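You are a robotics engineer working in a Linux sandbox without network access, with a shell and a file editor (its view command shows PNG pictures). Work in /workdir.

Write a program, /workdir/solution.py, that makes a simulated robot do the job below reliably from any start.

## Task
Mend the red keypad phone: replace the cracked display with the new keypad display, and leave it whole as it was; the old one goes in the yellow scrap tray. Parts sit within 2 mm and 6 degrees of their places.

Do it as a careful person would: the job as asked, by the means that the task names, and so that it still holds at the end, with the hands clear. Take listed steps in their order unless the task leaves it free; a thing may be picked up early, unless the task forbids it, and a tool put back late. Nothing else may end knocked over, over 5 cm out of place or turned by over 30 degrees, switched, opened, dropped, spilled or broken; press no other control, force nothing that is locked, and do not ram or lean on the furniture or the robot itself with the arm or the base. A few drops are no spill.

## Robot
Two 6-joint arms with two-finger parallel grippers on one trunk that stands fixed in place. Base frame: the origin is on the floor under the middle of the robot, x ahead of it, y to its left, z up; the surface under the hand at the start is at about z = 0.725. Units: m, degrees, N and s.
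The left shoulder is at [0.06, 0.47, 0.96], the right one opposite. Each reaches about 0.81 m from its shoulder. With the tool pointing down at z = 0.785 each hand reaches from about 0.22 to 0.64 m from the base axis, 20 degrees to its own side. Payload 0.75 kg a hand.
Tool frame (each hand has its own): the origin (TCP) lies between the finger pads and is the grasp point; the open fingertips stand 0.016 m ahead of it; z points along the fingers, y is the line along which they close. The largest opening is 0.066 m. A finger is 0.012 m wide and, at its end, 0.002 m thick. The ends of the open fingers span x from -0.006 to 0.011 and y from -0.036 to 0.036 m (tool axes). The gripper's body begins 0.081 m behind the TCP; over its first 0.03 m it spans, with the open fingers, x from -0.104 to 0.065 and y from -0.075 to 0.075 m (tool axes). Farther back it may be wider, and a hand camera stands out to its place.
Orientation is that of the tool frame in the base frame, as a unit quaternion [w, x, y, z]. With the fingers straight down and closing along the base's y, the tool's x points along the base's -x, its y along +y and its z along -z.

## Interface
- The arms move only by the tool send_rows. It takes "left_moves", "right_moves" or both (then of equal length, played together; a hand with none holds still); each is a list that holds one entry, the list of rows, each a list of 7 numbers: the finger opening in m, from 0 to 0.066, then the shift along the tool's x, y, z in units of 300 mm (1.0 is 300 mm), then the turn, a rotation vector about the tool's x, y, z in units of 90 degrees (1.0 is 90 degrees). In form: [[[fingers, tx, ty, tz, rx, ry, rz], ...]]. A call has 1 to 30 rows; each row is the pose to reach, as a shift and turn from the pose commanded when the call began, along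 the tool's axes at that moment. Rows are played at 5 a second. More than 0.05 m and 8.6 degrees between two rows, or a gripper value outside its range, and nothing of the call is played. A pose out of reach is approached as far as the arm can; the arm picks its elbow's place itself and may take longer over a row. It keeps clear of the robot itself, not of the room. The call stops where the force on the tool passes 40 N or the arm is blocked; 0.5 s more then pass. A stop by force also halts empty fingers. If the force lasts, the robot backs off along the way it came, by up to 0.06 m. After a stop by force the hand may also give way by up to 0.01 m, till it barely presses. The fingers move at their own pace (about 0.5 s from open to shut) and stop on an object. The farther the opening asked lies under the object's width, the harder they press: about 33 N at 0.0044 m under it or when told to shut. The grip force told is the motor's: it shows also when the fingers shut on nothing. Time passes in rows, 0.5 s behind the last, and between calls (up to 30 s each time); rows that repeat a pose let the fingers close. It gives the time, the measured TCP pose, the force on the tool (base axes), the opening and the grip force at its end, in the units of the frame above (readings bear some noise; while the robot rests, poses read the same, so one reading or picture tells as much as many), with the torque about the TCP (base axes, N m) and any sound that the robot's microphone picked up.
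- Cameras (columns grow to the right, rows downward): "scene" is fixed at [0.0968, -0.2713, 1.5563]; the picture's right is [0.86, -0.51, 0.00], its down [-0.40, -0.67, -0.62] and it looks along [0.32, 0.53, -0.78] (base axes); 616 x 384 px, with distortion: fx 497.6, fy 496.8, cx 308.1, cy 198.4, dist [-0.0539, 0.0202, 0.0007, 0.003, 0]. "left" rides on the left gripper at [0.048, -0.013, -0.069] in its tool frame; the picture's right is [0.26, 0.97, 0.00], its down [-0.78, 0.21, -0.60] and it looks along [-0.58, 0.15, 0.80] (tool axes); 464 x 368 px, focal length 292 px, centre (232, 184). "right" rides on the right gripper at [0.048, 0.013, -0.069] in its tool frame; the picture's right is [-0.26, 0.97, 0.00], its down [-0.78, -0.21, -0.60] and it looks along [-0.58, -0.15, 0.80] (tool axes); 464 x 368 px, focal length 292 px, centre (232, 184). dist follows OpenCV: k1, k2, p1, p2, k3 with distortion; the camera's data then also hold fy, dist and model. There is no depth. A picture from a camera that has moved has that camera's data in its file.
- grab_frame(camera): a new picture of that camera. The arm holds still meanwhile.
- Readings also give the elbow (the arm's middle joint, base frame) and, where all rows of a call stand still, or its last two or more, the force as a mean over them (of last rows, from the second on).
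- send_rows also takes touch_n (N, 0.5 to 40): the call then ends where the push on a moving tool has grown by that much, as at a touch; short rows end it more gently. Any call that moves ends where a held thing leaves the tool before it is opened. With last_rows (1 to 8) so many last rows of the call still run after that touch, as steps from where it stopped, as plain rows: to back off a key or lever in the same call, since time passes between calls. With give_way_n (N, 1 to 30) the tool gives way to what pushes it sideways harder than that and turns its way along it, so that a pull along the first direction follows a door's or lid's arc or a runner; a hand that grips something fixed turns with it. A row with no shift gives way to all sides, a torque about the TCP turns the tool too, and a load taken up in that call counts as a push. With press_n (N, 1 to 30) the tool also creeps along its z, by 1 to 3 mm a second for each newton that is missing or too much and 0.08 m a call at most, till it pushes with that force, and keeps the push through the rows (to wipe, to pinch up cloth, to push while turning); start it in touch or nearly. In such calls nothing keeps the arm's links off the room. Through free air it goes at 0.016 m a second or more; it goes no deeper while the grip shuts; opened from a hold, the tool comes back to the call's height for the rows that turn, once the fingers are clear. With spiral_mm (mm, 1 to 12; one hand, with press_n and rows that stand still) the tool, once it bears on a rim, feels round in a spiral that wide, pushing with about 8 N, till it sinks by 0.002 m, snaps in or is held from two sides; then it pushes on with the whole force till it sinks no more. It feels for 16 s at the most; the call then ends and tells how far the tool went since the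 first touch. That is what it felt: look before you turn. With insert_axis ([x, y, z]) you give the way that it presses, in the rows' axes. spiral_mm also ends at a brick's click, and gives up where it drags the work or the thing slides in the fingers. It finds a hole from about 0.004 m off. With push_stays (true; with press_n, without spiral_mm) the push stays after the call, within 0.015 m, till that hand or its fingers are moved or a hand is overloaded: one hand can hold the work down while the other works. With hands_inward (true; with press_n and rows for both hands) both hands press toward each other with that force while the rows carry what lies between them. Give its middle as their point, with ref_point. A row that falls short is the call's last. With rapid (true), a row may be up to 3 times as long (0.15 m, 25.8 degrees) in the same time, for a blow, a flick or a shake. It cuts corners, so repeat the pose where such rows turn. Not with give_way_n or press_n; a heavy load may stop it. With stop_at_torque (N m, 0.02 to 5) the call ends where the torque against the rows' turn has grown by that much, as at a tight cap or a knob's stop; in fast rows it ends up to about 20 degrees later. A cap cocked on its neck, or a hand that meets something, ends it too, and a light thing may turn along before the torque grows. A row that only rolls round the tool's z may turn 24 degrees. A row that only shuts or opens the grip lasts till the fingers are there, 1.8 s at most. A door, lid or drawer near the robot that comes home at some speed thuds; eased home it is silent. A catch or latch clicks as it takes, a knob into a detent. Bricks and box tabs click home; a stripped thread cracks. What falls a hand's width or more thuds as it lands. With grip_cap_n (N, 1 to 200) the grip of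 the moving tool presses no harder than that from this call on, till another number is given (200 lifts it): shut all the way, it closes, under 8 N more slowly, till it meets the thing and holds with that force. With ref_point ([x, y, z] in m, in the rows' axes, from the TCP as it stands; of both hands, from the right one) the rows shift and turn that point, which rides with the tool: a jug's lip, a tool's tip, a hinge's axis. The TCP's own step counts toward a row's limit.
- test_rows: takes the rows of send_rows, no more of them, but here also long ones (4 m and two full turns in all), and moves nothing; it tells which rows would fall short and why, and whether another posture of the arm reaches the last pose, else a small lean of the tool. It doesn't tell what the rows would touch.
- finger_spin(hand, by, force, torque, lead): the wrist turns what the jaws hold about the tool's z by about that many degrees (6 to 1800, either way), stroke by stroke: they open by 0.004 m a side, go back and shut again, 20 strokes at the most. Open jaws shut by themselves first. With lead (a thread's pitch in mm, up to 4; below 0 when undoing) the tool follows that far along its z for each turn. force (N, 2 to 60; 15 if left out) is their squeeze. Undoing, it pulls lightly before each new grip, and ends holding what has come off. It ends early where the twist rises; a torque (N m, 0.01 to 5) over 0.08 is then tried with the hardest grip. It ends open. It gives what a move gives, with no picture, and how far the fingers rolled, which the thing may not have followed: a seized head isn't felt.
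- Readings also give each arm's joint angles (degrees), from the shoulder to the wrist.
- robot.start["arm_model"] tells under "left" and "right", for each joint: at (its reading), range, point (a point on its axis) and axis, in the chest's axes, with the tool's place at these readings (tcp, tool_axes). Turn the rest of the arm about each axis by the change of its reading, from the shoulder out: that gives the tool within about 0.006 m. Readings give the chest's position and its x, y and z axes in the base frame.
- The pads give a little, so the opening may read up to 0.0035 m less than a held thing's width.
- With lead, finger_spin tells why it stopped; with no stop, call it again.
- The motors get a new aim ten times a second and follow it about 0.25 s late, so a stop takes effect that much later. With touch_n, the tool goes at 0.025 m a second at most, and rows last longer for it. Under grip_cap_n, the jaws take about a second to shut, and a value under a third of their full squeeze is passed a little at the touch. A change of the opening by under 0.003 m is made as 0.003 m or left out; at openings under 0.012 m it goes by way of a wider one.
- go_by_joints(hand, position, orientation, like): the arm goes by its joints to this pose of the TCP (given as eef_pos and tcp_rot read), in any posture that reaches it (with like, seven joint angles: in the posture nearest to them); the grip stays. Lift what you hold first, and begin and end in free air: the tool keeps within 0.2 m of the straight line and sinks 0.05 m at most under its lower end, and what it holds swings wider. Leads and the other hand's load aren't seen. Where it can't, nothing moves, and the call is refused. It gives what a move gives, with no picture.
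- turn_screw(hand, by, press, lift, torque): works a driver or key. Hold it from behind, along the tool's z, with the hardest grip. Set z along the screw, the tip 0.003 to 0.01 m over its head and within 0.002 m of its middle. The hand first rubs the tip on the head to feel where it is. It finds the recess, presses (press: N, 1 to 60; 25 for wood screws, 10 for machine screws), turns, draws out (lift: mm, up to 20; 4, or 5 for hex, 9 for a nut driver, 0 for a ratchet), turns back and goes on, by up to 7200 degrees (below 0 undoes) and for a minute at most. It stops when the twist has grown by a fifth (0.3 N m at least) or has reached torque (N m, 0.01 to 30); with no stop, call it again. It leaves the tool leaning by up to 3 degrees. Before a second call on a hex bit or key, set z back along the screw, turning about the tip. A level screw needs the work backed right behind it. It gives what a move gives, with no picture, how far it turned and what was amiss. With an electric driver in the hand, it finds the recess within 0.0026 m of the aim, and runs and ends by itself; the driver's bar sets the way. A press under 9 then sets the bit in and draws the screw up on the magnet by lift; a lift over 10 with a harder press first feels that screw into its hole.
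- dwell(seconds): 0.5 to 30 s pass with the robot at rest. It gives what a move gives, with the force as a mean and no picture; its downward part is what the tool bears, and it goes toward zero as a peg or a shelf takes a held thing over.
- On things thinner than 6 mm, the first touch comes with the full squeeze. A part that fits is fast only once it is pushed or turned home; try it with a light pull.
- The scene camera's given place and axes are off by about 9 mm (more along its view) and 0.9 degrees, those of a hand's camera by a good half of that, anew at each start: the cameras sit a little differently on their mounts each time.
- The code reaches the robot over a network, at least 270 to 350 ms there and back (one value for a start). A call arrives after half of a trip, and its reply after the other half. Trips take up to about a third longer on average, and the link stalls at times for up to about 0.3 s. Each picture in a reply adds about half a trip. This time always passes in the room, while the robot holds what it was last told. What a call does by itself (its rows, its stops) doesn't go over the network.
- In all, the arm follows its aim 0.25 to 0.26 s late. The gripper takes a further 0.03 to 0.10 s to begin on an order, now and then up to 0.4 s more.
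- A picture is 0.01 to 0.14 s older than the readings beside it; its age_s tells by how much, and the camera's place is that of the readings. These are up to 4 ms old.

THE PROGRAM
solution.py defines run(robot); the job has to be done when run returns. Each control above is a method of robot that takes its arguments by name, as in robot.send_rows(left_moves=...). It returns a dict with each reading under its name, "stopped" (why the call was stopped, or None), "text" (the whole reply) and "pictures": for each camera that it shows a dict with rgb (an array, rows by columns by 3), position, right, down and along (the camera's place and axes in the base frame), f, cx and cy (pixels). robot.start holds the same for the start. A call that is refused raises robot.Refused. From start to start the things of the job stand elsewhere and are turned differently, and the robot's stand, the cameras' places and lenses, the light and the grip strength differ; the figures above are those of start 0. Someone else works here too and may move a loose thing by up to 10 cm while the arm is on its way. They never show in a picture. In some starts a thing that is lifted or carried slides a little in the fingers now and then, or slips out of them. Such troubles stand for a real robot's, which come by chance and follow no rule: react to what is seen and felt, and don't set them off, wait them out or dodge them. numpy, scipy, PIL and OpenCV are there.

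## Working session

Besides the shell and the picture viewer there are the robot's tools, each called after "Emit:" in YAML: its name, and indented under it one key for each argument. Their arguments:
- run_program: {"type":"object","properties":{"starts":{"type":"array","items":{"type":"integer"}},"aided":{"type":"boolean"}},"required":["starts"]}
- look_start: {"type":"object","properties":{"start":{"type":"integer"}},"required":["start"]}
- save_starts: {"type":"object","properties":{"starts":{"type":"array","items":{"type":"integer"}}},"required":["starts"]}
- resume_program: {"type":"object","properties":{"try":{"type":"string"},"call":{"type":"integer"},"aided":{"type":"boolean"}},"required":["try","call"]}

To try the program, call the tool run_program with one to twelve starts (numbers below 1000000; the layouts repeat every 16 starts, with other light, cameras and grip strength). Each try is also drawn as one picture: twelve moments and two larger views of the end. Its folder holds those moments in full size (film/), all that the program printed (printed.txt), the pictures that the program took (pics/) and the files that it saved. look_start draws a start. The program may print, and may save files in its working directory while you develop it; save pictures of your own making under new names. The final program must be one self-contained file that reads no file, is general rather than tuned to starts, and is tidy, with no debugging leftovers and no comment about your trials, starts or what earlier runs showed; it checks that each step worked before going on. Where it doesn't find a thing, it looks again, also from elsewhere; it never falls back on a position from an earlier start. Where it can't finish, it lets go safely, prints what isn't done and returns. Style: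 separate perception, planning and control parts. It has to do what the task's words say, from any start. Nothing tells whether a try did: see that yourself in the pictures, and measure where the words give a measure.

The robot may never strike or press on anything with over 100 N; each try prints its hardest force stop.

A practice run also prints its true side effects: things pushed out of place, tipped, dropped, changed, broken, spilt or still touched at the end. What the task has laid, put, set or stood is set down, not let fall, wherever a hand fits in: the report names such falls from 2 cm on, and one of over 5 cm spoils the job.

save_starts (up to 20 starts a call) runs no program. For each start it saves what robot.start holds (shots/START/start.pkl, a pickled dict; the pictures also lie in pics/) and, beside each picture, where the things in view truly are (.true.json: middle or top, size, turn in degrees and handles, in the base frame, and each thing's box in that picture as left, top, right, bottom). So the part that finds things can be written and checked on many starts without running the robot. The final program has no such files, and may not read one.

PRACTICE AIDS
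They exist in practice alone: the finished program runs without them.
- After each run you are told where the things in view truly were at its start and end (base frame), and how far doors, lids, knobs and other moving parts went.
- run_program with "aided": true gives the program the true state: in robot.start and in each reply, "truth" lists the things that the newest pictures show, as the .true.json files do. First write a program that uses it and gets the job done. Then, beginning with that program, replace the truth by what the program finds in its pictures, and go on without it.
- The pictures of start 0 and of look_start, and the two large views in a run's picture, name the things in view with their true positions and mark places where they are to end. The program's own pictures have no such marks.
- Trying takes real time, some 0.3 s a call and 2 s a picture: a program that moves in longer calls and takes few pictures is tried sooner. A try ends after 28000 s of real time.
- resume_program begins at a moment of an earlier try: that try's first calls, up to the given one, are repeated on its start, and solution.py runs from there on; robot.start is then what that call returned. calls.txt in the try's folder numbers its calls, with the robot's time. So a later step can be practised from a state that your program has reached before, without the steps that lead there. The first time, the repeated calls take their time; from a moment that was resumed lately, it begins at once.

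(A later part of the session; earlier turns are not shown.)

```bash
cd /workdir && ls && wc -l src/*.py && cat dev/final.sh
```

```text
__pycache__
dev
old
pics
runs
shots
solution.py
src
start0
tmp
  194 src/a_geom.py
  266 src/b_parts.py
  331 src/b_plan.py
  286 src/b_see.py
  144 src/c_arm.py
  380 src/c_hand.py
  331 src/d_job.py
 1932 total
#!/bin/sh
# builds the stripped program into $1 (default solution.py)
cd /workdir; out=${1:-solution.py}
cat src/a_geom.py src/b_see.py src/b_parts.py src/b_plan.py src/c_arm.py src/c_hand.py src/d_job.py | grep -v '#DEV' | sed 's/#FINAL //' > $out
python3 -m py_compile $out; python3 -m pyflakes $out 2>/dev/null; wc -l $out
```

```bash
cd /workdir && cat src/d_job.py
```

```text
# --------------------------------------------------------------------- job

LOOKOUTS = [(0, -130), (0, 130), (0, 0), (-70, -220), (70, -220), (70, -80), (-70, -80), (-70, 80), (70, 80),
            (70, 220), (-70, 220)]
ASIDES = np.array([(0, 0), (0, 0), (0, 0), (20, 15), (-20, -15), (0, 0), (15, -25), (-15, 25)])
UNDER = {BEZEL: NEW_DISPLAY, COVER: KEYS}
FLUSH, UNSNAPPED = 0.7, 2.2
MOST_TROUBLES = 14
MOST_TROUBLES = 8  #DEV


class Repair:
    """The steps of the job, and what is known of where the loose things are."""

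    def __init__(self, robot):
        self.robot = robot
        self.places = {part: part.seat for part in (COVER, KEYS, BEZEL, OLD_DISPLAY)}
        self.hands = [Hand(robot, name, self.places) for name in ("left", "right")]
        self.unsure = {NEW_DISPLAY, TRAY}
        self.flush = {}
        self.searches = 0
        self.plan = Planner(self.hands, self.places)
        self.to_do = ([(self.survey, TRAY, "find the {}"), (self.survey, NEW_DISPLAY, "find the {}")]
                      + [(self.take_off, part, "take off the {}") for part in (COVER, KEYS, BEZEL)]
                      + [(self.scrap, OLD_DISPLAY, "lay the {} in the scrap tray")]
                      + [(self.fit, part, "fit the {}") for part in (NEW_DISPLAY, BEZEL, KEYS, COVER)])

    # Finding things

    def overviews(self):
        """Pictures of the table: the first at hand, then others with the arms in one place after another."""
        yield View(self.robot.start["pictures"]["scene"])
        for ahead, aside in ((340, 0.8), (300, 1.3), (420, 1.2), (330, 0.45)):
            for hand in self.hands:
                hand.retire(ahead, aside)
            for camera in ("scene", "left", "right"):
                yield View(self.robot.grab_frame(camera=camera)["pictures"][camera])

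    def find_phone(self):
        for view in self.overviews():
            found, score = view.sweep(phone_edges, inverse(view.camera) @ shift(450, 0, TABLE_HEIGHT), 320, 4.0)[0]
            log('   scene %.2f' % score, to_six(view.camera @ found))  #DEV
            if score < 0.6:
                continue
            for hand in self.hands:
                hand.bearings = Bearings(hand.arm.kin, view.camera @ found)
            plan = self.plan.fitting(COVER, COVER.seat)
            if plan and self.bring_in(plan[0].hand):
                return
        raise Trouble("the phone is not to be found")

    def worker(self):
        return next((hand for hand in self.hands if hand.at_work), None)

    def bring_in(self, hand):
        """Brings a hand over the phone, the other one out of its way. Tells whether it has its bearings."""
        other = next(h for h in self.hands if h is not hand)
        log('USE', hand.name)  #DEV
        if not hand.at_work:
            other.retire()
        if other.bearings.sightings and not hand.bearings.sightings:
            hand.bearings = Bearings(hand.arm.kin, other.bearings.bench)
        first = not hand.bearings.sightings and not other.bearings.sightings
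        for point, distance in (((0, 0, 0), 110), ((0, 45, 0), 150), ((0, -45, 0), 130)):
            tip = self.plan.viewpoint(hand, point, distance)
            if tip is not None:
                hand.go_and_look(tip)
                vice = hand.find_bench(first) if hand.calibrate() else None
                if vice is not None:
                    tip = inverse(vice) @ hand.tip()
                    allowance = np.inf if first else 3 if hand.bearings.sightings else 35
                    if np.linalg.norm((apply(vice, VICE.points) - VICE.points)[:, :2], axis=1).max() > allowance:
                        self.follow(shift(*vice[:2, 3]) @ turn(z=heading(vice)))
                    hand.take_bearings(tip)
                    return True
        hand.retire()
        return False

    def follow(self, moved):
        """Takes the bench's frame along with a vice that has moved; the mat and what lies on it stay behind."""
        log('FOLLOW', to_six(moved))  #DEV
        for hand in self.hands:
            hand.bearings.follow(moved)
        self.plan.mat = inverse(moved) @ self.plan.mat
        self.places.update({thing: inverse(moved) @ where for thing, where in self.places.items() if not in_phone(where)})

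    def use(self, hand):
        if not hand.at_work and not self.bring_in(hand):
            raise Trouble(f"the {hand.name} hand does not get its bearings")

    def locate(self, thing):
        """Where a thing is. If that is in doubt, it is looked for from one place after another, each time a little aside."""
        if thing not in self.unsure:
            return self.places[thing]
        others = [where for other, where in self.places.items()
                  if other not in self.unsure and not in_phone(where) and TRAY not in (thing, other)]
        aside, self.searches = ASIDES[self.searches % len(ASIDES)], self.searches + 1
        for point in ([self.places[thing][:2, 3]] if thing in self.places else []) + LOOKOUTS:
            point = point + aside
            hands = sorted(self.hands, key=lambda hand: not hand.at_work)
            hand = next((hand for hand in hands if self.plan.viewpoint(hand, (*point, 0), 130) is not None), None)
            if hand is None:
                continue
            self.use(hand)
            tip = self.plan.viewpoint(hand, (*point, 0), 130)
            if tip is None:
                continue
            hand.go_and_look(tip)
            view = hand.picture()
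            where = spot(view, inverse(hand.camera()), thing, point, others, thing in self.places)
            dev_save(view); dev_true(view, thing)  #DEV
            if where is not None:
                self.unsure.discard(thing)
                self.places[thing] = where
                return where
        raise Trouble(f"the {thing.name} is not to be found")

    def confirm(self, hand, thing, guess, span=6):
        """Looks at a thing from where the hand is. Tells whether it was seen near `guess`."""
        where = hand.measure(thing, guess, RESTING, (span, span, 0))
        self.places[thing] = guess if where is None else where
        if where is None:
            self.unsure.add(thing)
        return where is not None

    # Handling things

    def reach_for(self, part, plan):
        """Brings a hand over a part as `plan` has it; returns the grip and the place to go to, or None and None.

        The plan is made anew once that hand has its bearings, and whenever the part is seen to lie otherwise.
        """
        for tries in range(6):
            expected = self.locate(part)
            grip, place = plan(part, expected) or (None, None)
            if grip is None:
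                return None, None
            if not grip.hand.at_work:
                self.use(grip.hand)
                continue
            log('PLAN', plan.__name__, part.name, grip.hand.name, 'pinch', (part.pinches + part.back_pinches).index(grip.pinch), 'lean', grip.lean, 'z %.1f' % grip.tip[2, 3], 'op %d' % grip.opening, to_six(place)[[0, 1, 5]], *self.plan.note)  #DEV
            where = self.places[part] = grip.hand.hover(part, expected, grip)
            if part is not NEW_DISPLAY and height_over_seat(part, where) < 1.4:
                self.flush.setdefault(part, corner_heights(part, where))
            if alike(where, expected, np.array([3.5, 3.5, 3, 4, 4, 6]) * max(1, tries - 1)):
                return grip, place
        raise Trouble(f"the {part.name} is never seen the same way twice")

    def take(self, part, grip):
        try:
            grip.hand.take(part, self.places[part], grip)
        except Snag:
            self.plan.snags.append(grip.on(self.places[part]))
            raise
        self.plan.snags.clear()

    def flush_of(self, part):
        """How a part's corners read when it is home, as the first close look in the phone has told."""
        return self.flush.get(OLD_DISPLAY if part is NEW_DISPLAY else part, 0.3)

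    def height(self, part):
        return height_over_seat(part, self.places[part], self.flush_of(part))

    def put_down(self, hand, place):
        part = hand.held
        if not self.confirm(hand, part, hand.set_down(place), 8):
            raise Trouble(f"the {part.name} is not where it was set down")

    def pass_on(self, part, giver):
        """Turns a part over by passing it to the other hand. Returns that hand's grip, and the spot to lay the part on."""
        grip, place = self.plan.taking(part, giver, giver.pinch) or (None, None)
        if grip is None:
            raise Trouble(f"no hand can take the {part.name} over")
        where, taker = self.plan.meeting(giver, grip), grip.hand
        log('PLAN taking', part.name, taker.name, 'pinch', part.pinches.index(grip.pinch), 'lean', grip.lean, to_six(place)[[0, 1, 5]], *self.plan.note)  #DEV
        giver.rise(TRAVEL_HEIGHT + 40)
        giver.reach_across(where @ inverse(giver.grasp))
        try:
            taker.take_over(part, giver.see_held(), grip)
        except Trouble:
            taker.stand_back()
            raise
        giver.at_work, taker.at_work, self.places[part] = False, True, place
        giver.stand_back()
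        return grip, place

    def park(self, part):
        """Lays a part face up on a free spot of the mat. If it cannot be taken, something that hems it in is moved instead."""
        neighbours = self.plan.in_the_way(part)
        for moved in [part] + neighbours if len(self.plan.snags) < 3 else neighbours + [part]:
            for hand in self.hands:
                if face_down(self.locate(moved)) and not hand.bearings.sightings:
                    self.use(hand)
            grip, place = self.reach_for(moved, self.plan.parking)
            if grip:
                self.take(moved, grip)
                if face_down(self.places[moved]):
                    grip, place = self.pass_on(moved, grip.hand)
                    self.unsure.add(moved)
                grip.hand.carry(place)
                self.put_down(grip.hand, place)
                break
        if not grip or moved is not part:
            raise Trouble(f"no hand can lay the {part.name} aside")

    def pick_up(self, part, plan):
        """Takes a part in the grip that `plan` gives; where there is none, by way of the mat."""
        for _ in range(3):
            grip, _ = self.reach_for(part, plan)
            if grip:
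                self.take(part, grip)
                return grip
            self.park(part)
        raise Trouble(f"no hand can take the {part.name} where it has to go")

    # The steps: each looks at how things stand and does what is left, so it can be taken again

    def survey(self, thing):
        if not self.worker():
            self.find_phone()
        self.locate(thing)

    def take_off(self, part):
        where = self.locate(part)
        if where[2, 3] > 3 or slant(where) > 3 or face_down(where):
            self.park(part)

    def scrap(self, part):
        if in_tray(part, self.locate(part), self.locate(TRAY)):
            return
        hand = self.pick_up(part, self.plan.scrapping).hand
        place = self.plan.place_in_tray(part, hand)
        for _ in range(2):
            if place is None:
                raise Trouble(f"the {part.name} cannot be laid in the tray from this grip")
            hand.carry(place)
            if not self.confirm(hand, TRAY, self.places[TRAY], 12):
                raise Trouble("the scrap tray is not where it was")
            aimed, place = place, self.plan.place_in_tray(part, hand)
            if place is not None and np.abs(gap(place, aimed)).max() < 15:
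                break
        self.put_down(hand, aimed if place is None else place)
        self.confirm(hand, TRAY, self.places[TRAY], 12)
        if not in_tray(part, self.places[part], self.locate(TRAY)):
            raise Trouble(f"the {part.name} is not in the tray")

    def fit(self, part):
        """Puts a part in the phone. One that only seems to stand high is left to the next snap to decide."""
        if UNDER.get(part) in self.unsure:
            self.take_off(part)
            self.fit(UNDER[part])
        grip, most = None, UNSNAPPED if part.rails else FLUSH
        for _ in range(3):
            if near_seat(part, self.locate(part)) and not (grip and self.height(part) < most):
                grip = self.reach_for(part, self.plan.fitting)[0]
            if grip and self.height(part) < most:
                break
            grip = self.pick_up(part, self.plan.fitting)
            self.places[part] = grip.hand.see(part, grip.hand.insert(self.flush_of(part)))
            log('      released', corner_heights(part, self.places[part]) - self.flush_of(part), 'flush', self.flush_of(part))  #DEV
        allowed = UNSNAPPED
        if part.rails and self.height(part) < UNSNAPPED:
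            allowed = 1.5 * FLUSH if grip.hand.press(part, self.places[part], grip) else FLUSH
            self.places[part] = grip.hand.see(part, self.places[part])
            log('      pressed', allowed, corner_heights(part, self.places[part]) - self.flush_of(part))  #DEV
        if self.height(part) > allowed:
            if part.rails:
                self.unsure.add(UNDER[part])
            raise Trouble(f"the {part.name} does not go home")

    # Keeping at it

    def unload(self):
        """Frees the working hand: puts what it still holds back where it took it, and rises."""
        hand = self.worker()
        if hand and hand.held:
            part = hand.held
            self.unsure.add(part)
            if hand.holds():
                hand.travel(self.places[part] @ inverse(hand.grasp))
                self.places[part] = hand.set_down(self.places[part])
            else:
                self.places[part] = hand.let_go()
        if hand:
            hand.rise()

    def carry_out(self):
        troubles, smooth = 0, True
        while self.to_do and troubles <= MOST_TROUBLES:
            step, thing, _ = self.to_do[0]
            dev_step(self)  #DEV
            try:
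                self.unload()
                if not smooth and self.worker():
                    self.bring_in(self.worker())
                step(thing)
                self.to_do.pop(0)
                self.plan.mishaps.clear()
                smooth = True
            except (Trouble, np.linalg.LinAlgError) as trouble:
                print(f"trouble: {trouble}")
                log('TROUBLE', trouble); dev_truth(self)  #DEV
                troubles, smooth = troubles + 1, False
                self.unsure.add(thing)
                self.plan.mishaps += [hand.tip() for hand in self.hands if hand.at_work]

    def withdraw(self):
        for _ in range(3):
            try:
                self.unload()
                if self.worker():
                    self.worker().retire()
                return
            except Trouble as trouble:
                print(f"trouble: {trouble}")


def run(robot):
    robot = Robot(robot)  #DEV
    repair = dev_resume(robot) or Repair(robot)  #DEV
    #FINAL repair = Repair(robot)
    try:
        repair.carry_out()
    except Exception: import traceback; log(traceback.format_exc())  #DEV
    finally:
        repair.withdraw()
    for _, thing, words in repair.to_do:
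        print("not done:", words.format(thing.name))
    log('END', 'DONE' if not repair.to_do else 'NOT DONE', 'calls', robot.calls, 'real %d' % (time.time() - _BEAT[1]))  #DEV
```

```bash
cd /workdir && cat src/a_geom.py src/b_parts.py
```

```text
"""Replaces the cracked display of a keypad phone that sits in a vice.

Cover, keypad and bezel are taken off and laid on the mat, the cracked display goes in the scrap tray, the new one
in the phone, and the other parts go back in reverse order. Every thing is found by fitting its edges to the hand
cameras' pictures; the vice, seen the same way, tells where the fingers truly are.

Lengths are in mm, angles in degrees, poses are 4 x 4 matrices. The bench's frame lies on the mat under the
phone's middle, with x toward the display ("far") and z up.
"""
import functools
import itertools

import cv2
import numpy as np
from scipy.spatial.transform import Rotation


# ---------------------------------------------------------------- geometry

def pose(rotation=None, position=(0.0, 0.0, 0.0)):
    m = np.eye(4)
    if rotation is not None:
        m[:3, :3] = rotation
    m[:3, 3] = position
    return m


def shift(x=0.0, y=0.0, z=0.0):
    return pose(None, (x, y, z))


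def rotation_of(vector):
    return cv2.Rodrigues(np.array(vector, float))[0]


def vector_of(rotation):
    return Rotation.from_matrix(rotation).as_rotvec()


def turn(x=0.0, y=0.0, z=0.0):
    """A pure turn, given as a rotation vector in degrees."""
    return pose(rotation_of(np.radians([x, y, z])))


def inverse(m):
    return pose(m[:3, :3].T, -m[:3, :3].T @ m[:3, 3])


def to_pose(six):
    """Shift (mm) and rotation vector (degrees) as a pose."""
    return pose(rotation_of(np.radians(six[3:])), six[:3])


def to_six(m):
    return np.r_[m[:3, 3], np.degrees(vector_of(m[:3, :3]))]


def gap(a, b):
    """How far pose `a` is shifted (mm) and turned (degrees) from `b`, along the axes in which both are given."""
    return np.r_[a[:3, 3] - b[:3, 3], np.degrees(vector_of(a[:3, :3] @ b[:3, :3].T))]


def apart(a, b):
    return np.linalg.norm((a - b)[:3, 3])


def offset(m, six):
    """The pose whose gap from `m` is `six`."""
    return pose(rotation_of(np.radians(six[3:])) @ m[:3, :3], m[:3, 3] + six[:3])


def between(a, b, most_shift, most_turn):
    """Poses in even steps from after `a` up to `b`."""
    way = to_six(inverse(a) @ b)
    count = int(max(np.linalg.norm(way[:3]) / most_shift, np.linalg.norm(way[3:]) / most_turn)) + 1
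    return [a @ to_pose(way * (k + 1) / count) for k in range(count)]


def apply(m, points):
    return np.asarray(points, float) @ m[:3, :3].T + m[:3, 3]


def square_up(matrix):
    u, _, vt = np.linalg.svd(matrix)
    return u @ vt


def unit(v):
    return v / (np.linalg.norm(v, axis=-1, keepdims=True) + 1e-12)


def heading(m):
    return np.degrees(np.arctan2(m[1, 0], m[0, 0]))


def slant(m):
    """How far (degrees) a thing is from lying flat, whichever way up."""
    return np.degrees(np.arccos(min(abs(m[2, 2]), 1.0)))


def face_down(m):
    return bool(m[2, 2] < 0)


def level(m):
    return pose(None, m[:3, 3]) @ turn(z=heading(m)) @ turn(x=180 * face_down(m))


def patch(x0, x1, half_width, y=0.0):
    """The low and the high corner of a level rectangle."""
    return np.array([(x0, y - half_width), (x1, y + half_width)], float)


def covers(area, points, margin):
    return ((points[..., :2] > area[0] - margin) & (points[..., :2] < area[1] + margin)).all(-1)


def least_squares(residuals, x, rounds=6):
    x = np.array(x, float)
    for _ in range(rounds):
        r = residuals(x)
        jac = np.array([(residuals(x + 1e-4 * e) - r) / 1e-4 for e in np.eye(len(x))]).T
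        step = np.linalg.lstsq(jac, -r, rcond=None)[0]
        x += step
        if np.abs(step).max() < 1e-3:
            break
    return x


TIP = shift(3.4, 0.0, 16.0)
FINGER_HALF, FINGER_THICK, WIDE_OPEN = 4.86, 2.25, 66.0


class Kinematics:
    """Pose of the point between the fingertips for six joint angles (degrees), and back."""

    def __init__(self, start, hand):
        model = start["arm_model"][hand]
        self.moving = [i for i, axis in enumerate(model["axis"]) if np.linalg.norm(axis) > 0.5]
        chest = np.array(start["chest position"])
        self.rest = np.array(model["at"])[self.moving]
        self.range = np.array(model["range"])[self.moving]
        self.points = (np.array(model["point"])[self.moving] + chest) * 1000
        self.axes = unit(np.array(model["axis"])[self.moving])
        self.tip = pose(square_up(np.array(model["tool_axes"]).T), (model["tcp"] + chest) * 1000) @ TIP
        self.shoulder = self.points[1]
        self.wrist = apply(inverse(self.tip), self.points[4])
        self.span = np.linalg.norm(self.points[2] - self.shoulder) + np.linalg.norm(self.points[4] - self.points[2])

    def chain(self, joints):
        """The fingertips' pose, and each joint's axis and a point on it."""
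        m, axes, points = np.eye(4), [], []
        for axis, point, angle in zip(self.axes, self.points, np.radians(joints - self.rest)):
            axes.append(m[:3, :3] @ axis)
            points.append(apply(m, point))
            r = rotation_of(axis * angle)
            m = m @ pose(r, point - r @ point)
        return m @ self.tip, np.array(axes), np.array(points)

    def forward(self, joints):
        return self.chain(joints)[0]

    def joints_for(self, target, near):
        joints = np.array(near, float)
        for _ in range(60):
            m, axes, points = self.chain(joints)
            miss = gap(target, m)
            if np.abs(miss).max() < 1e-4:
                break
            jac = np.vstack([np.radians(np.cross(axes, m[:3, 3] - points)).T, axes.T])
            step = np.linalg.solve(jac.T @ jac + 1e-4 * np.eye(6), jac.T @ miss)
            joints += step * min(1.0, 12.0 / np.abs(step).max())
        return joints

    def torques(self, joints, force):
        """The joints' torques (N m) for a force (N) at the fingertips."""
        tip, axes, points = self.chain(joints)
        return (axes * np.cross(tip[:3, 3] - points, force)).sum(1) / 1000

    def loads(self, joints):
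        """How much of the arm's own weight (kg m) each joint bears."""
        tip, axes, points = self.chain(joints)
        masses = ((0.7, points[2], 2), (0.8, points[4], 4), (1.0, apply(tip, (0, 0, -130)), 6))
        return sum((np.arange(6) < borne_by) * (axes * np.cross(place - points, (0, 0, -mass))).sum(1)
                   for mass, place, borne_by in masses) / 1000

    def spare_reach(self, target):
        return self.span - np.linalg.norm(apply(target, self.wrist) - self.shoulder)

    def swing(self, target):
        """How far (degrees) the camera's side of the hand is turned outward from pointing away from the shoulder."""
        away = target[:2, 3] - self.shoulder[:2]
        outward = np.sign(self.shoulder[1]) * (away[0] * target[1, 0] - away[1] * target[0, 0])
        return np.degrees(np.arctan2(outward, away @ target[:2, 0]))


# The shapes of the things, in mm. Those of the phone's parts are given as they sit on the bench.

MAT = patch(-108, 108, 230, 2)
VICE = rectangle(-79.88, 79.88, 41.87, 11.45, BLUE_ON_GREEN, radius=6.3, spacing=2.0)
JAWS = rectangle(-68.4, 68.4, 17.0, 23.35, STEEL_ON_BLUE, radius=1.0)
BODY_HALF, BODY_FLANK = 23.85, 24.8
BODY = rectangle(-55.55, 55.55, BODY_HALF, 27.05, GREEN, radius=7.0, spacing=2.0)
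LEDGES = ((41.9, 11.5), (BODY_HALF, 27.5))  # y and z of the edges on which a fallen part may lean
ASKEW = (5, 5, 6, 12, 12, 6)


def vice_edges(eye, phone_top=36.0):
    """The vice, as far as the phone in it leaves it in sight and it has the mat behind it."""
    vice = VICE.silhouette(eye, 0.0).not_behind(eye, (-58, -26, 19), (58, 26, 36))
    behind = eye + (JAWS.points - eye) * eye[2] / max(eye[2] - JAWS.points[0, 2], 1.0)
    jaws = JAWS.where((np.abs(JAWS.points[:, 0]) > 58) & ~JAWS.faces(eye) & covers(MAT, behind, -3.0))
    return vice.not_behind(eye, (-70, -19, 12), (70, 19, 25)) + jaws.not_behind(eye, (-56.5, -25, 19), (56.5, 25, phone_top))


def bench_edges(eye):
    """The vice with the phone's body in it."""
    body = BODY.where(np.abs(BODY.points[:, 1]) > 18).silhouette(eye, 20.0)
    return vice_edges(eye, 29.0) + body.not_behind(eye, (-52, -21, 28), (50, 21, 34))


class Solid:
    """A block that stands on a patch, perhaps with upright holes through it."""

    def __init__(self, area, top, holes=()):
        self.area, self.top, self.holes = area, top, holes

    def clearance(self, points, margin):
        """How high each point stands over it; infinite for those that are more than `margin` beside it."""
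        over = covers(self.area, points, margin)
        for hole in self.holes:
            over &= ~covers(hole, points, -margin)
        return np.where(over, points[..., 2] - self.top, np.inf)


class Thing:
    """A loose thing. Its `face`, and its `back` if that differs, show as an upright outline and some marks.

    Its own frame lies under its middle. A thin `tab` may stand out from its near end (below 0) or its far end.
    """

    def __init__(self, name, middle, bottom, size, face, back=(), holes=(), tab=0.0):
        self.name, self.size, self.tab = name, np.array(size, float), tab
        self.seat, self.over = shift(middle, 0.0, bottom), shift(z=size[2]) @ turn(x=180)
        self.face, self.back = ([edges.moved(inverse(self.seat)) for edges in side] for side in (face, back))
        self.corners = block(-size[0] / 2, size[0] / 2, size[1] / 2, 0.0, size[2])
        self.solid = Solid(patch(-size[0] / 2, size[0] / 2, size[1] / 2), size[2], [hole - (middle, 0) for hole in holes])

    def upright(self, where):
        """The pose in which it would fill the same room face up."""
        return where @ self.over if face_down(where) else where

    def side_toward(self, eye):
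        return self.back if self.back and eye[2] < 0 else self.face

    def edges(self, eye):
        outline, marks = self.side_toward(eye)
        return outline.silhouette(eye, 0.0) + marks

    def plain_edges(self, eye):
        """The edges as they show on a ground of any colour."""
        outline, marks = self.side_toward(eye)
        return outline.silhouette(eye, 0.0).untinted() + (marks.untinted() if self.solid.holes else marks)


class Pinch:
    """A place to grip: the fingers close along the y of `frame` on something `width` wide, less a `tab` that they may miss."""

    def __init__(self, frame, width, tab=0.0):
        self.frame, self.width, self.tab = frame, width, tab
        self.spots = apply(frame, [(0, -width / 2, 0), (0, width / 2, 0)])[:, :2]

    def distance(self, other):
        """How near the fingers of two hands come that grip here and at `other`."""
        return np.linalg.norm(self.spots[:, None] - other.spots, axis=2).min()


class Part(Thing):
    """A part of the phone.

    The fingers' lowest corner grips it `foot` above its underside, on sides that are `flank` high; where those are
    not free, they grip it lengthwise or by one of its `bars`. It goes into a pocket (`slide` 1) or over a step (-1)
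    that is `depth` high. One that snaps home is pressed at `rails` to either side.
    """

    def __init__(self, *shape, foot, flank, slide, depth, tilt, rails=None, bars=(), **looks):
        super().__init__(*shape, **looks)
        self.foot, self.flank, self.slide, self.depth, self.tilt, self.rails = foot, flank, slide, depth, tilt, rails
        length, width, _ = self.size
        across = [Pinch(shift(share * length), width) for share in (0, -0.15, 0.15, -0.3, 0.3)]
        lengthwise = Pinch(shift(self.tab / 2) @ turn(z=90), length + abs(self.tab), abs(self.tab))
        self.pinches = [pinch for pinch in (*across, lengthwise, *bars) if pinch.width < WIDE_OPEN]
        self.back_pinches = [Pinch(self.over @ pinch.frame, pinch.width, pinch.tab) for pinch in self.pinches]

    def pinches_at(self, where):
        return self.back_pinches if face_down(where) else self.pinches


def display(name):
    tab = rectangle(-4.1, 0.5, 7.0, 28.8, -GREEN, radius=0.8, spacing=0.8, sides=(0, 1, 2))
    outline = off_tab(rectangle(0.9, 47.1, 18.1, 31.6, -GREEN, spacing=2.0), 8)
    screen, plate = rectangle(4.6, 44.65, 15.87, 31.75, BRIGHT), rectangle(1.9, 46.1, 17.1, 28.0, BRIGHT, spacing=1.0)
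    return Part(name, 24.0, 26.9, (46, 36, 4.9), (outline, screen + tab), back=(plate, tab), tab=-5.0,
                foot=2.3, flank=4.9, slide=1, depth=1.45, tilt=3.0)


def bezel():
    marks = (rectangle(4.36, 44.9, 15.9, 32.2, -STEEL)
             + rectangle(-6.9, -2.0, 10.1, 29.6, STEEL, radius=0.8, spacing=0.8, sides=(0, 1, 2)))
    face = off_tab(rectangle(-1.75, 49.85, 20.8, 32.7, STEEL), 11), marks
    bars = [Pinch(shift(x, y), 4.9) for x in (0, -8, 8) for y in (-18.35, 18.35)] + [Pinch(shift(23.4) @ turn(z=90), 4.9)]
    return Part("bezel", 24.0, 29.0, (51.6, 41.6, 3.7), face, holes=[patch(4.4, 44.9, 15.9)], tab=-5.1,
                foot=0.3, flank=3.7, slide=-1, depth=2.8, tilt=3.0, rails=18.4, bars=bars)


def keys():
    outline = rectangle(-50.6, -6.0, 19.0, 33.0, RED, sides=(0, 1, 2))
    return Part("keypad with the key board", -29.5, 26.9, (43, 38, 9.1), (outline, KEY_MARKS), tab=5.2,
                foot=2.1, flank=4.1, slide=1, depth=1.45, tilt=3.0)


def cover():
    windows = ((3.7, 45.1, 16.4), (-47.3, -7.6, 16.9))
    far, near = (rectangle(*window, 35.2, -RED, radius=2.0, spacing=1.8) for window in windows)
    face = rectangle(-55.8, 55.8, 23.9, 35.2, RED, radius=7.2, spacing=1.8), far + near
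    return Part("cover", 0.0, 27.0, (111.8, 48, 8.2), face, holes=[patch(*window) for window in windows],
                foot=2.5, flank=8.2, slide=-1, depth=1.35, tilt=2.0, rails=20.3, bars=[Pinch(shift(-2.0) @ turn(z=90), 11.3)])


def off_tab(outline, half_width):
    """An outline without the stretch where a tab stands out from its near end."""
    return outline.where((outline.outward[:, 0] > -0.5) | (np.abs(outline.points[:, 1]) > half_width))


KEY_MARKS = (rectangle(-19.75, -9.17, 5.05, 36.0, RED, y=-10.7) + rectangle(-19.75, -9.17, 5.05, 35.9, GREEN, y=10.7)
             + rectangle(-46.3, -22.0, 15.7, 36.1, BRIGHT, sides=(0, 1, 2)))
COVER, KEYS, BEZEL = cover(), keys(), bezel()
OLD_DISPLAY, NEW_DISPLAY = display("cracked display"), display("new display")
DISPLAYS = {OLD_DISPLAY, NEW_DISPLAY}
TWO_SIDED = DISPLAYS | {BEZEL, COVER}
TRAY_RIM = rectangle(-55, 55, 42.5, 22.0, YELLOW, radius=8.0)
TRAY = Thing("scrap tray", 0.0, 0.0, (110, 85, 22), (TRAY_RIM, TRAY_RIM.where(slice(0))), holes=[patch(-52, 52, 39.5)])


def phone_edges(eye):
    """The closed phone in its vice."""
    cover_edges = COVER.edges(eye - COVER.seat[:3, 3]).moved(COVER.seat)
    return vice_edges(eye) + cover_edges + KEY_MARKS


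def tilted_starts(m):
    return [m @ turn(x, y) for x, y in ((0, 0), (14, 0), (-14, 0), (28, 0), (-28, 0), (0, 14), (0, -14))]


def best_fit(view, models, starts, sigma, spans):
    return max((view.fit(model, start, sigma, (6, 4, 3, 3), start=view.scan(model, start, spans, 1.0))
                for model in models for start in starts), key=lambda match: match.whole)


def find_near(view, thing, guess, sigma, spans):
    """The best match of a thing within `spans` of `guess` (camera frame). It may have tilted, or lie on anything."""
    match = best_fit(view, [thing.edges], [guess], sigma, spans)
    for starts, loose, margin in (([guess], sigma, 0.03), (tilted_starts(guess), ASKEW, 0.1)):
        if match.share < 0.8:
            rival = best_fit(view, (thing.edges, thing.plain_edges), starts, loose, spans)
            if rival.whole > match.whole + margin:
                log('      RIVAL %.2f %.2f -> %.2f %.2f' % (match.share, match.whole, rival.share, rival.whole), to_six(inverse(match.pose) @ rival.pose)); view.fit(thing.plain_edges, rival.pose, (0.1,) * 6, (3,)); view.fits = view.fits[-1:]  #DEV
                match = rival
            else: view.fits = view.fits[:1]  #DEV
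    return match


def handicap(thing, match):
    """How much better than its face a thing's back has to fit: a glaring screen looks much like a display's white back."""
    return 0.23 if thing in DISPLAYS and inverse(match.pose)[2, 3] < 0 else 0.0


def either_side(view, part, match):
    """The match of a part, or that of its other side if a close view bears that out better."""
    keep = getattr(view, "fits", [])[-1:]  #DEV
    own, other = (best_fit(view, (part.edges, part.plain_edges), tilted_starts(m)[:3] + [m @ turn(z=180)], ASKEW, (3, 3, 0))
                  for m in (match.pose, match.pose @ part.over))
    lead = other.share - handicap(part, other) - max(own.share, match.share) + handicap(part, own)
    log('      SIDES %.2f %.2f %+.2f' % (own.share, other.share, lead)); view.fits = keep; view.sides = own.share, other.share  #DEV
    return other if other.good() and lead > 0.04 else match


def display_colours(view, where, z):
    """The colours in the middle of a display at `where` (camera frame), and which of them are in sight."""
    pixels = view.project(apply(where, np.stack(np.meshgrid(np.arange(-15.5, 16), np.arange(-11.5, 12), [z]), -1)[:, :, 0]))
    return view.sample(view.image, pixels), view.sample(view.hidden, pixels, cv2.INTER_NEAREST) == 0


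def shows_white_back(view, where):
    colours, clear = display_colours(view, where, 0.0)
    return clear.sum() > 200 and np.percentile(colours[clear].min(1), 5) > 1.2 * np.median(view.image[view.hidden == 0])


def shows_cracks(view, where):
    """Whether the screen of a display is cracked all over; None if no grey screen shows there."""
    colours, clear = display_colours(view, where, 4.9)
    shade, red, green = colours.mean(2), colours[clear, 0], colours[clear, 1]
    rough = np.abs(shade - cv2.medianBlur(shade, 5)) / np.median(shade)
    quarters = [np.s_[i:i + 12, j:j + 16] for i in (0, 12) for j in (0, 16)]
    means = [rough[quarter][clear[quarter]].mean() for quarter in quarters if clear[quarter].sum() > 100]
    if len(means) < 2 or np.percentile(np.abs(red - green) / (red + green + 40), 90) > 0.16:
        return None
    return min(means) > 0.03


def sightings(view, model, frames, sigma):
    """Good matches of a model in the planes of these frames (camera frame), each given with its span."""
    peaks = sorted((peak for frame, span in frames for peak in view.sweep(model, frame, span, 2.0)), key=lambda peak: -peak[1])
    starts = [start for start, score in peaks[:12] if score > 0.33]
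    if sigma is ASKEW:
        starts = [m for start in starts for m in tilted_starts(start)]
    matches = [view.fit(model, start, sigma, (6, 4, 3, 3)) for start in starts]
    return [match for match in matches if match.good(0.65) and match.whole > 0.5]


def spot(view, bench, thing, point, others, fallen):
    """The pose of a thing that a picture shows round `point` on the bench (camera frame), or None.

    It is first taken to lie flat, then to lean on something; a display that may have `fallen` is also sought by its
    back. What lies at the places of the `others` is not taken for it, unless cracks tell it apart.
    """
    def may_show(match):
        return not face_down(inverse(bench) @ match.pose) or shows_white_back(view, match.pose)

    def merit(match):
        return match.whole - handicap(thing, match)

    def is_it(match):
        where = inverse(bench) @ match.pose
        screen_up = thing in DISPLAYS and not face_down(where)
        if (not -9 < apply(where, thing.corners)[:, 2].min() < 42
                or any(merit(rival) > merit(match) and apart(rival.pose, match.pose) < 20 for rival in matches)
                or screen_up and shows_cracks(view, match.pose) != (thing is OLD_DISPLAY)):
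            return False
        return screen_up and thing is OLD_DISPLAY or all(apart(thing.upright(where), other) > 8 for other in others)

    flat, leaning = [(bench @ shift(*point, 3), 150)], []
    if abs(point[1]) < 110:
        flat += [(bench @ shift(z=28), 60), (bench @ shift(z=12), 80)]
        leaning = [(bench @ shift(0, side * y, z) @ turn(x=-side * tilt), 56)
                   for side in (-1, 1) for y, z in LEDGES for tilt in (22, 38, 54)]
    searches = [(flat, (5, 5, 6, 2, 2, 5)), (flat + leaning, ASKEW)]
    if thing is TRAY:
        searches = [([(bench @ shift(*point), 150)], (5, 5, 1.5, 2, 2, 5))]
    matches, best = [], None
    for frames, sigma in searches:
        sides = [frames] + [[(frame @ thing.over, span) for frame, span in frames]] * (fallen and thing in DISPLAYS)
        for model in (thing.edges, thing.plain_edges):
            matches += [match for side in sides for match in sightings(view, model, side, sigma) if may_show(match)]
            best = max(filter(is_it, matches), key=merit, default=None)
            log('   spot', view.name, thing.name, model.__name__, sigma is ASKEW, len(matches), best and (to_six(inverse(bench) @ best.pose).round(), '%.2f %.2f' % (best.share, best.whole))); view.fits = []  #DEV
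            if best: view.fit(model, best.pose, (0.1,) * 6, (3,))  #DEV
            if best and best.share > 0.82:
                return inverse(bench) @ best.pose
    return inverse(bench) @ best.pose if best else None
```

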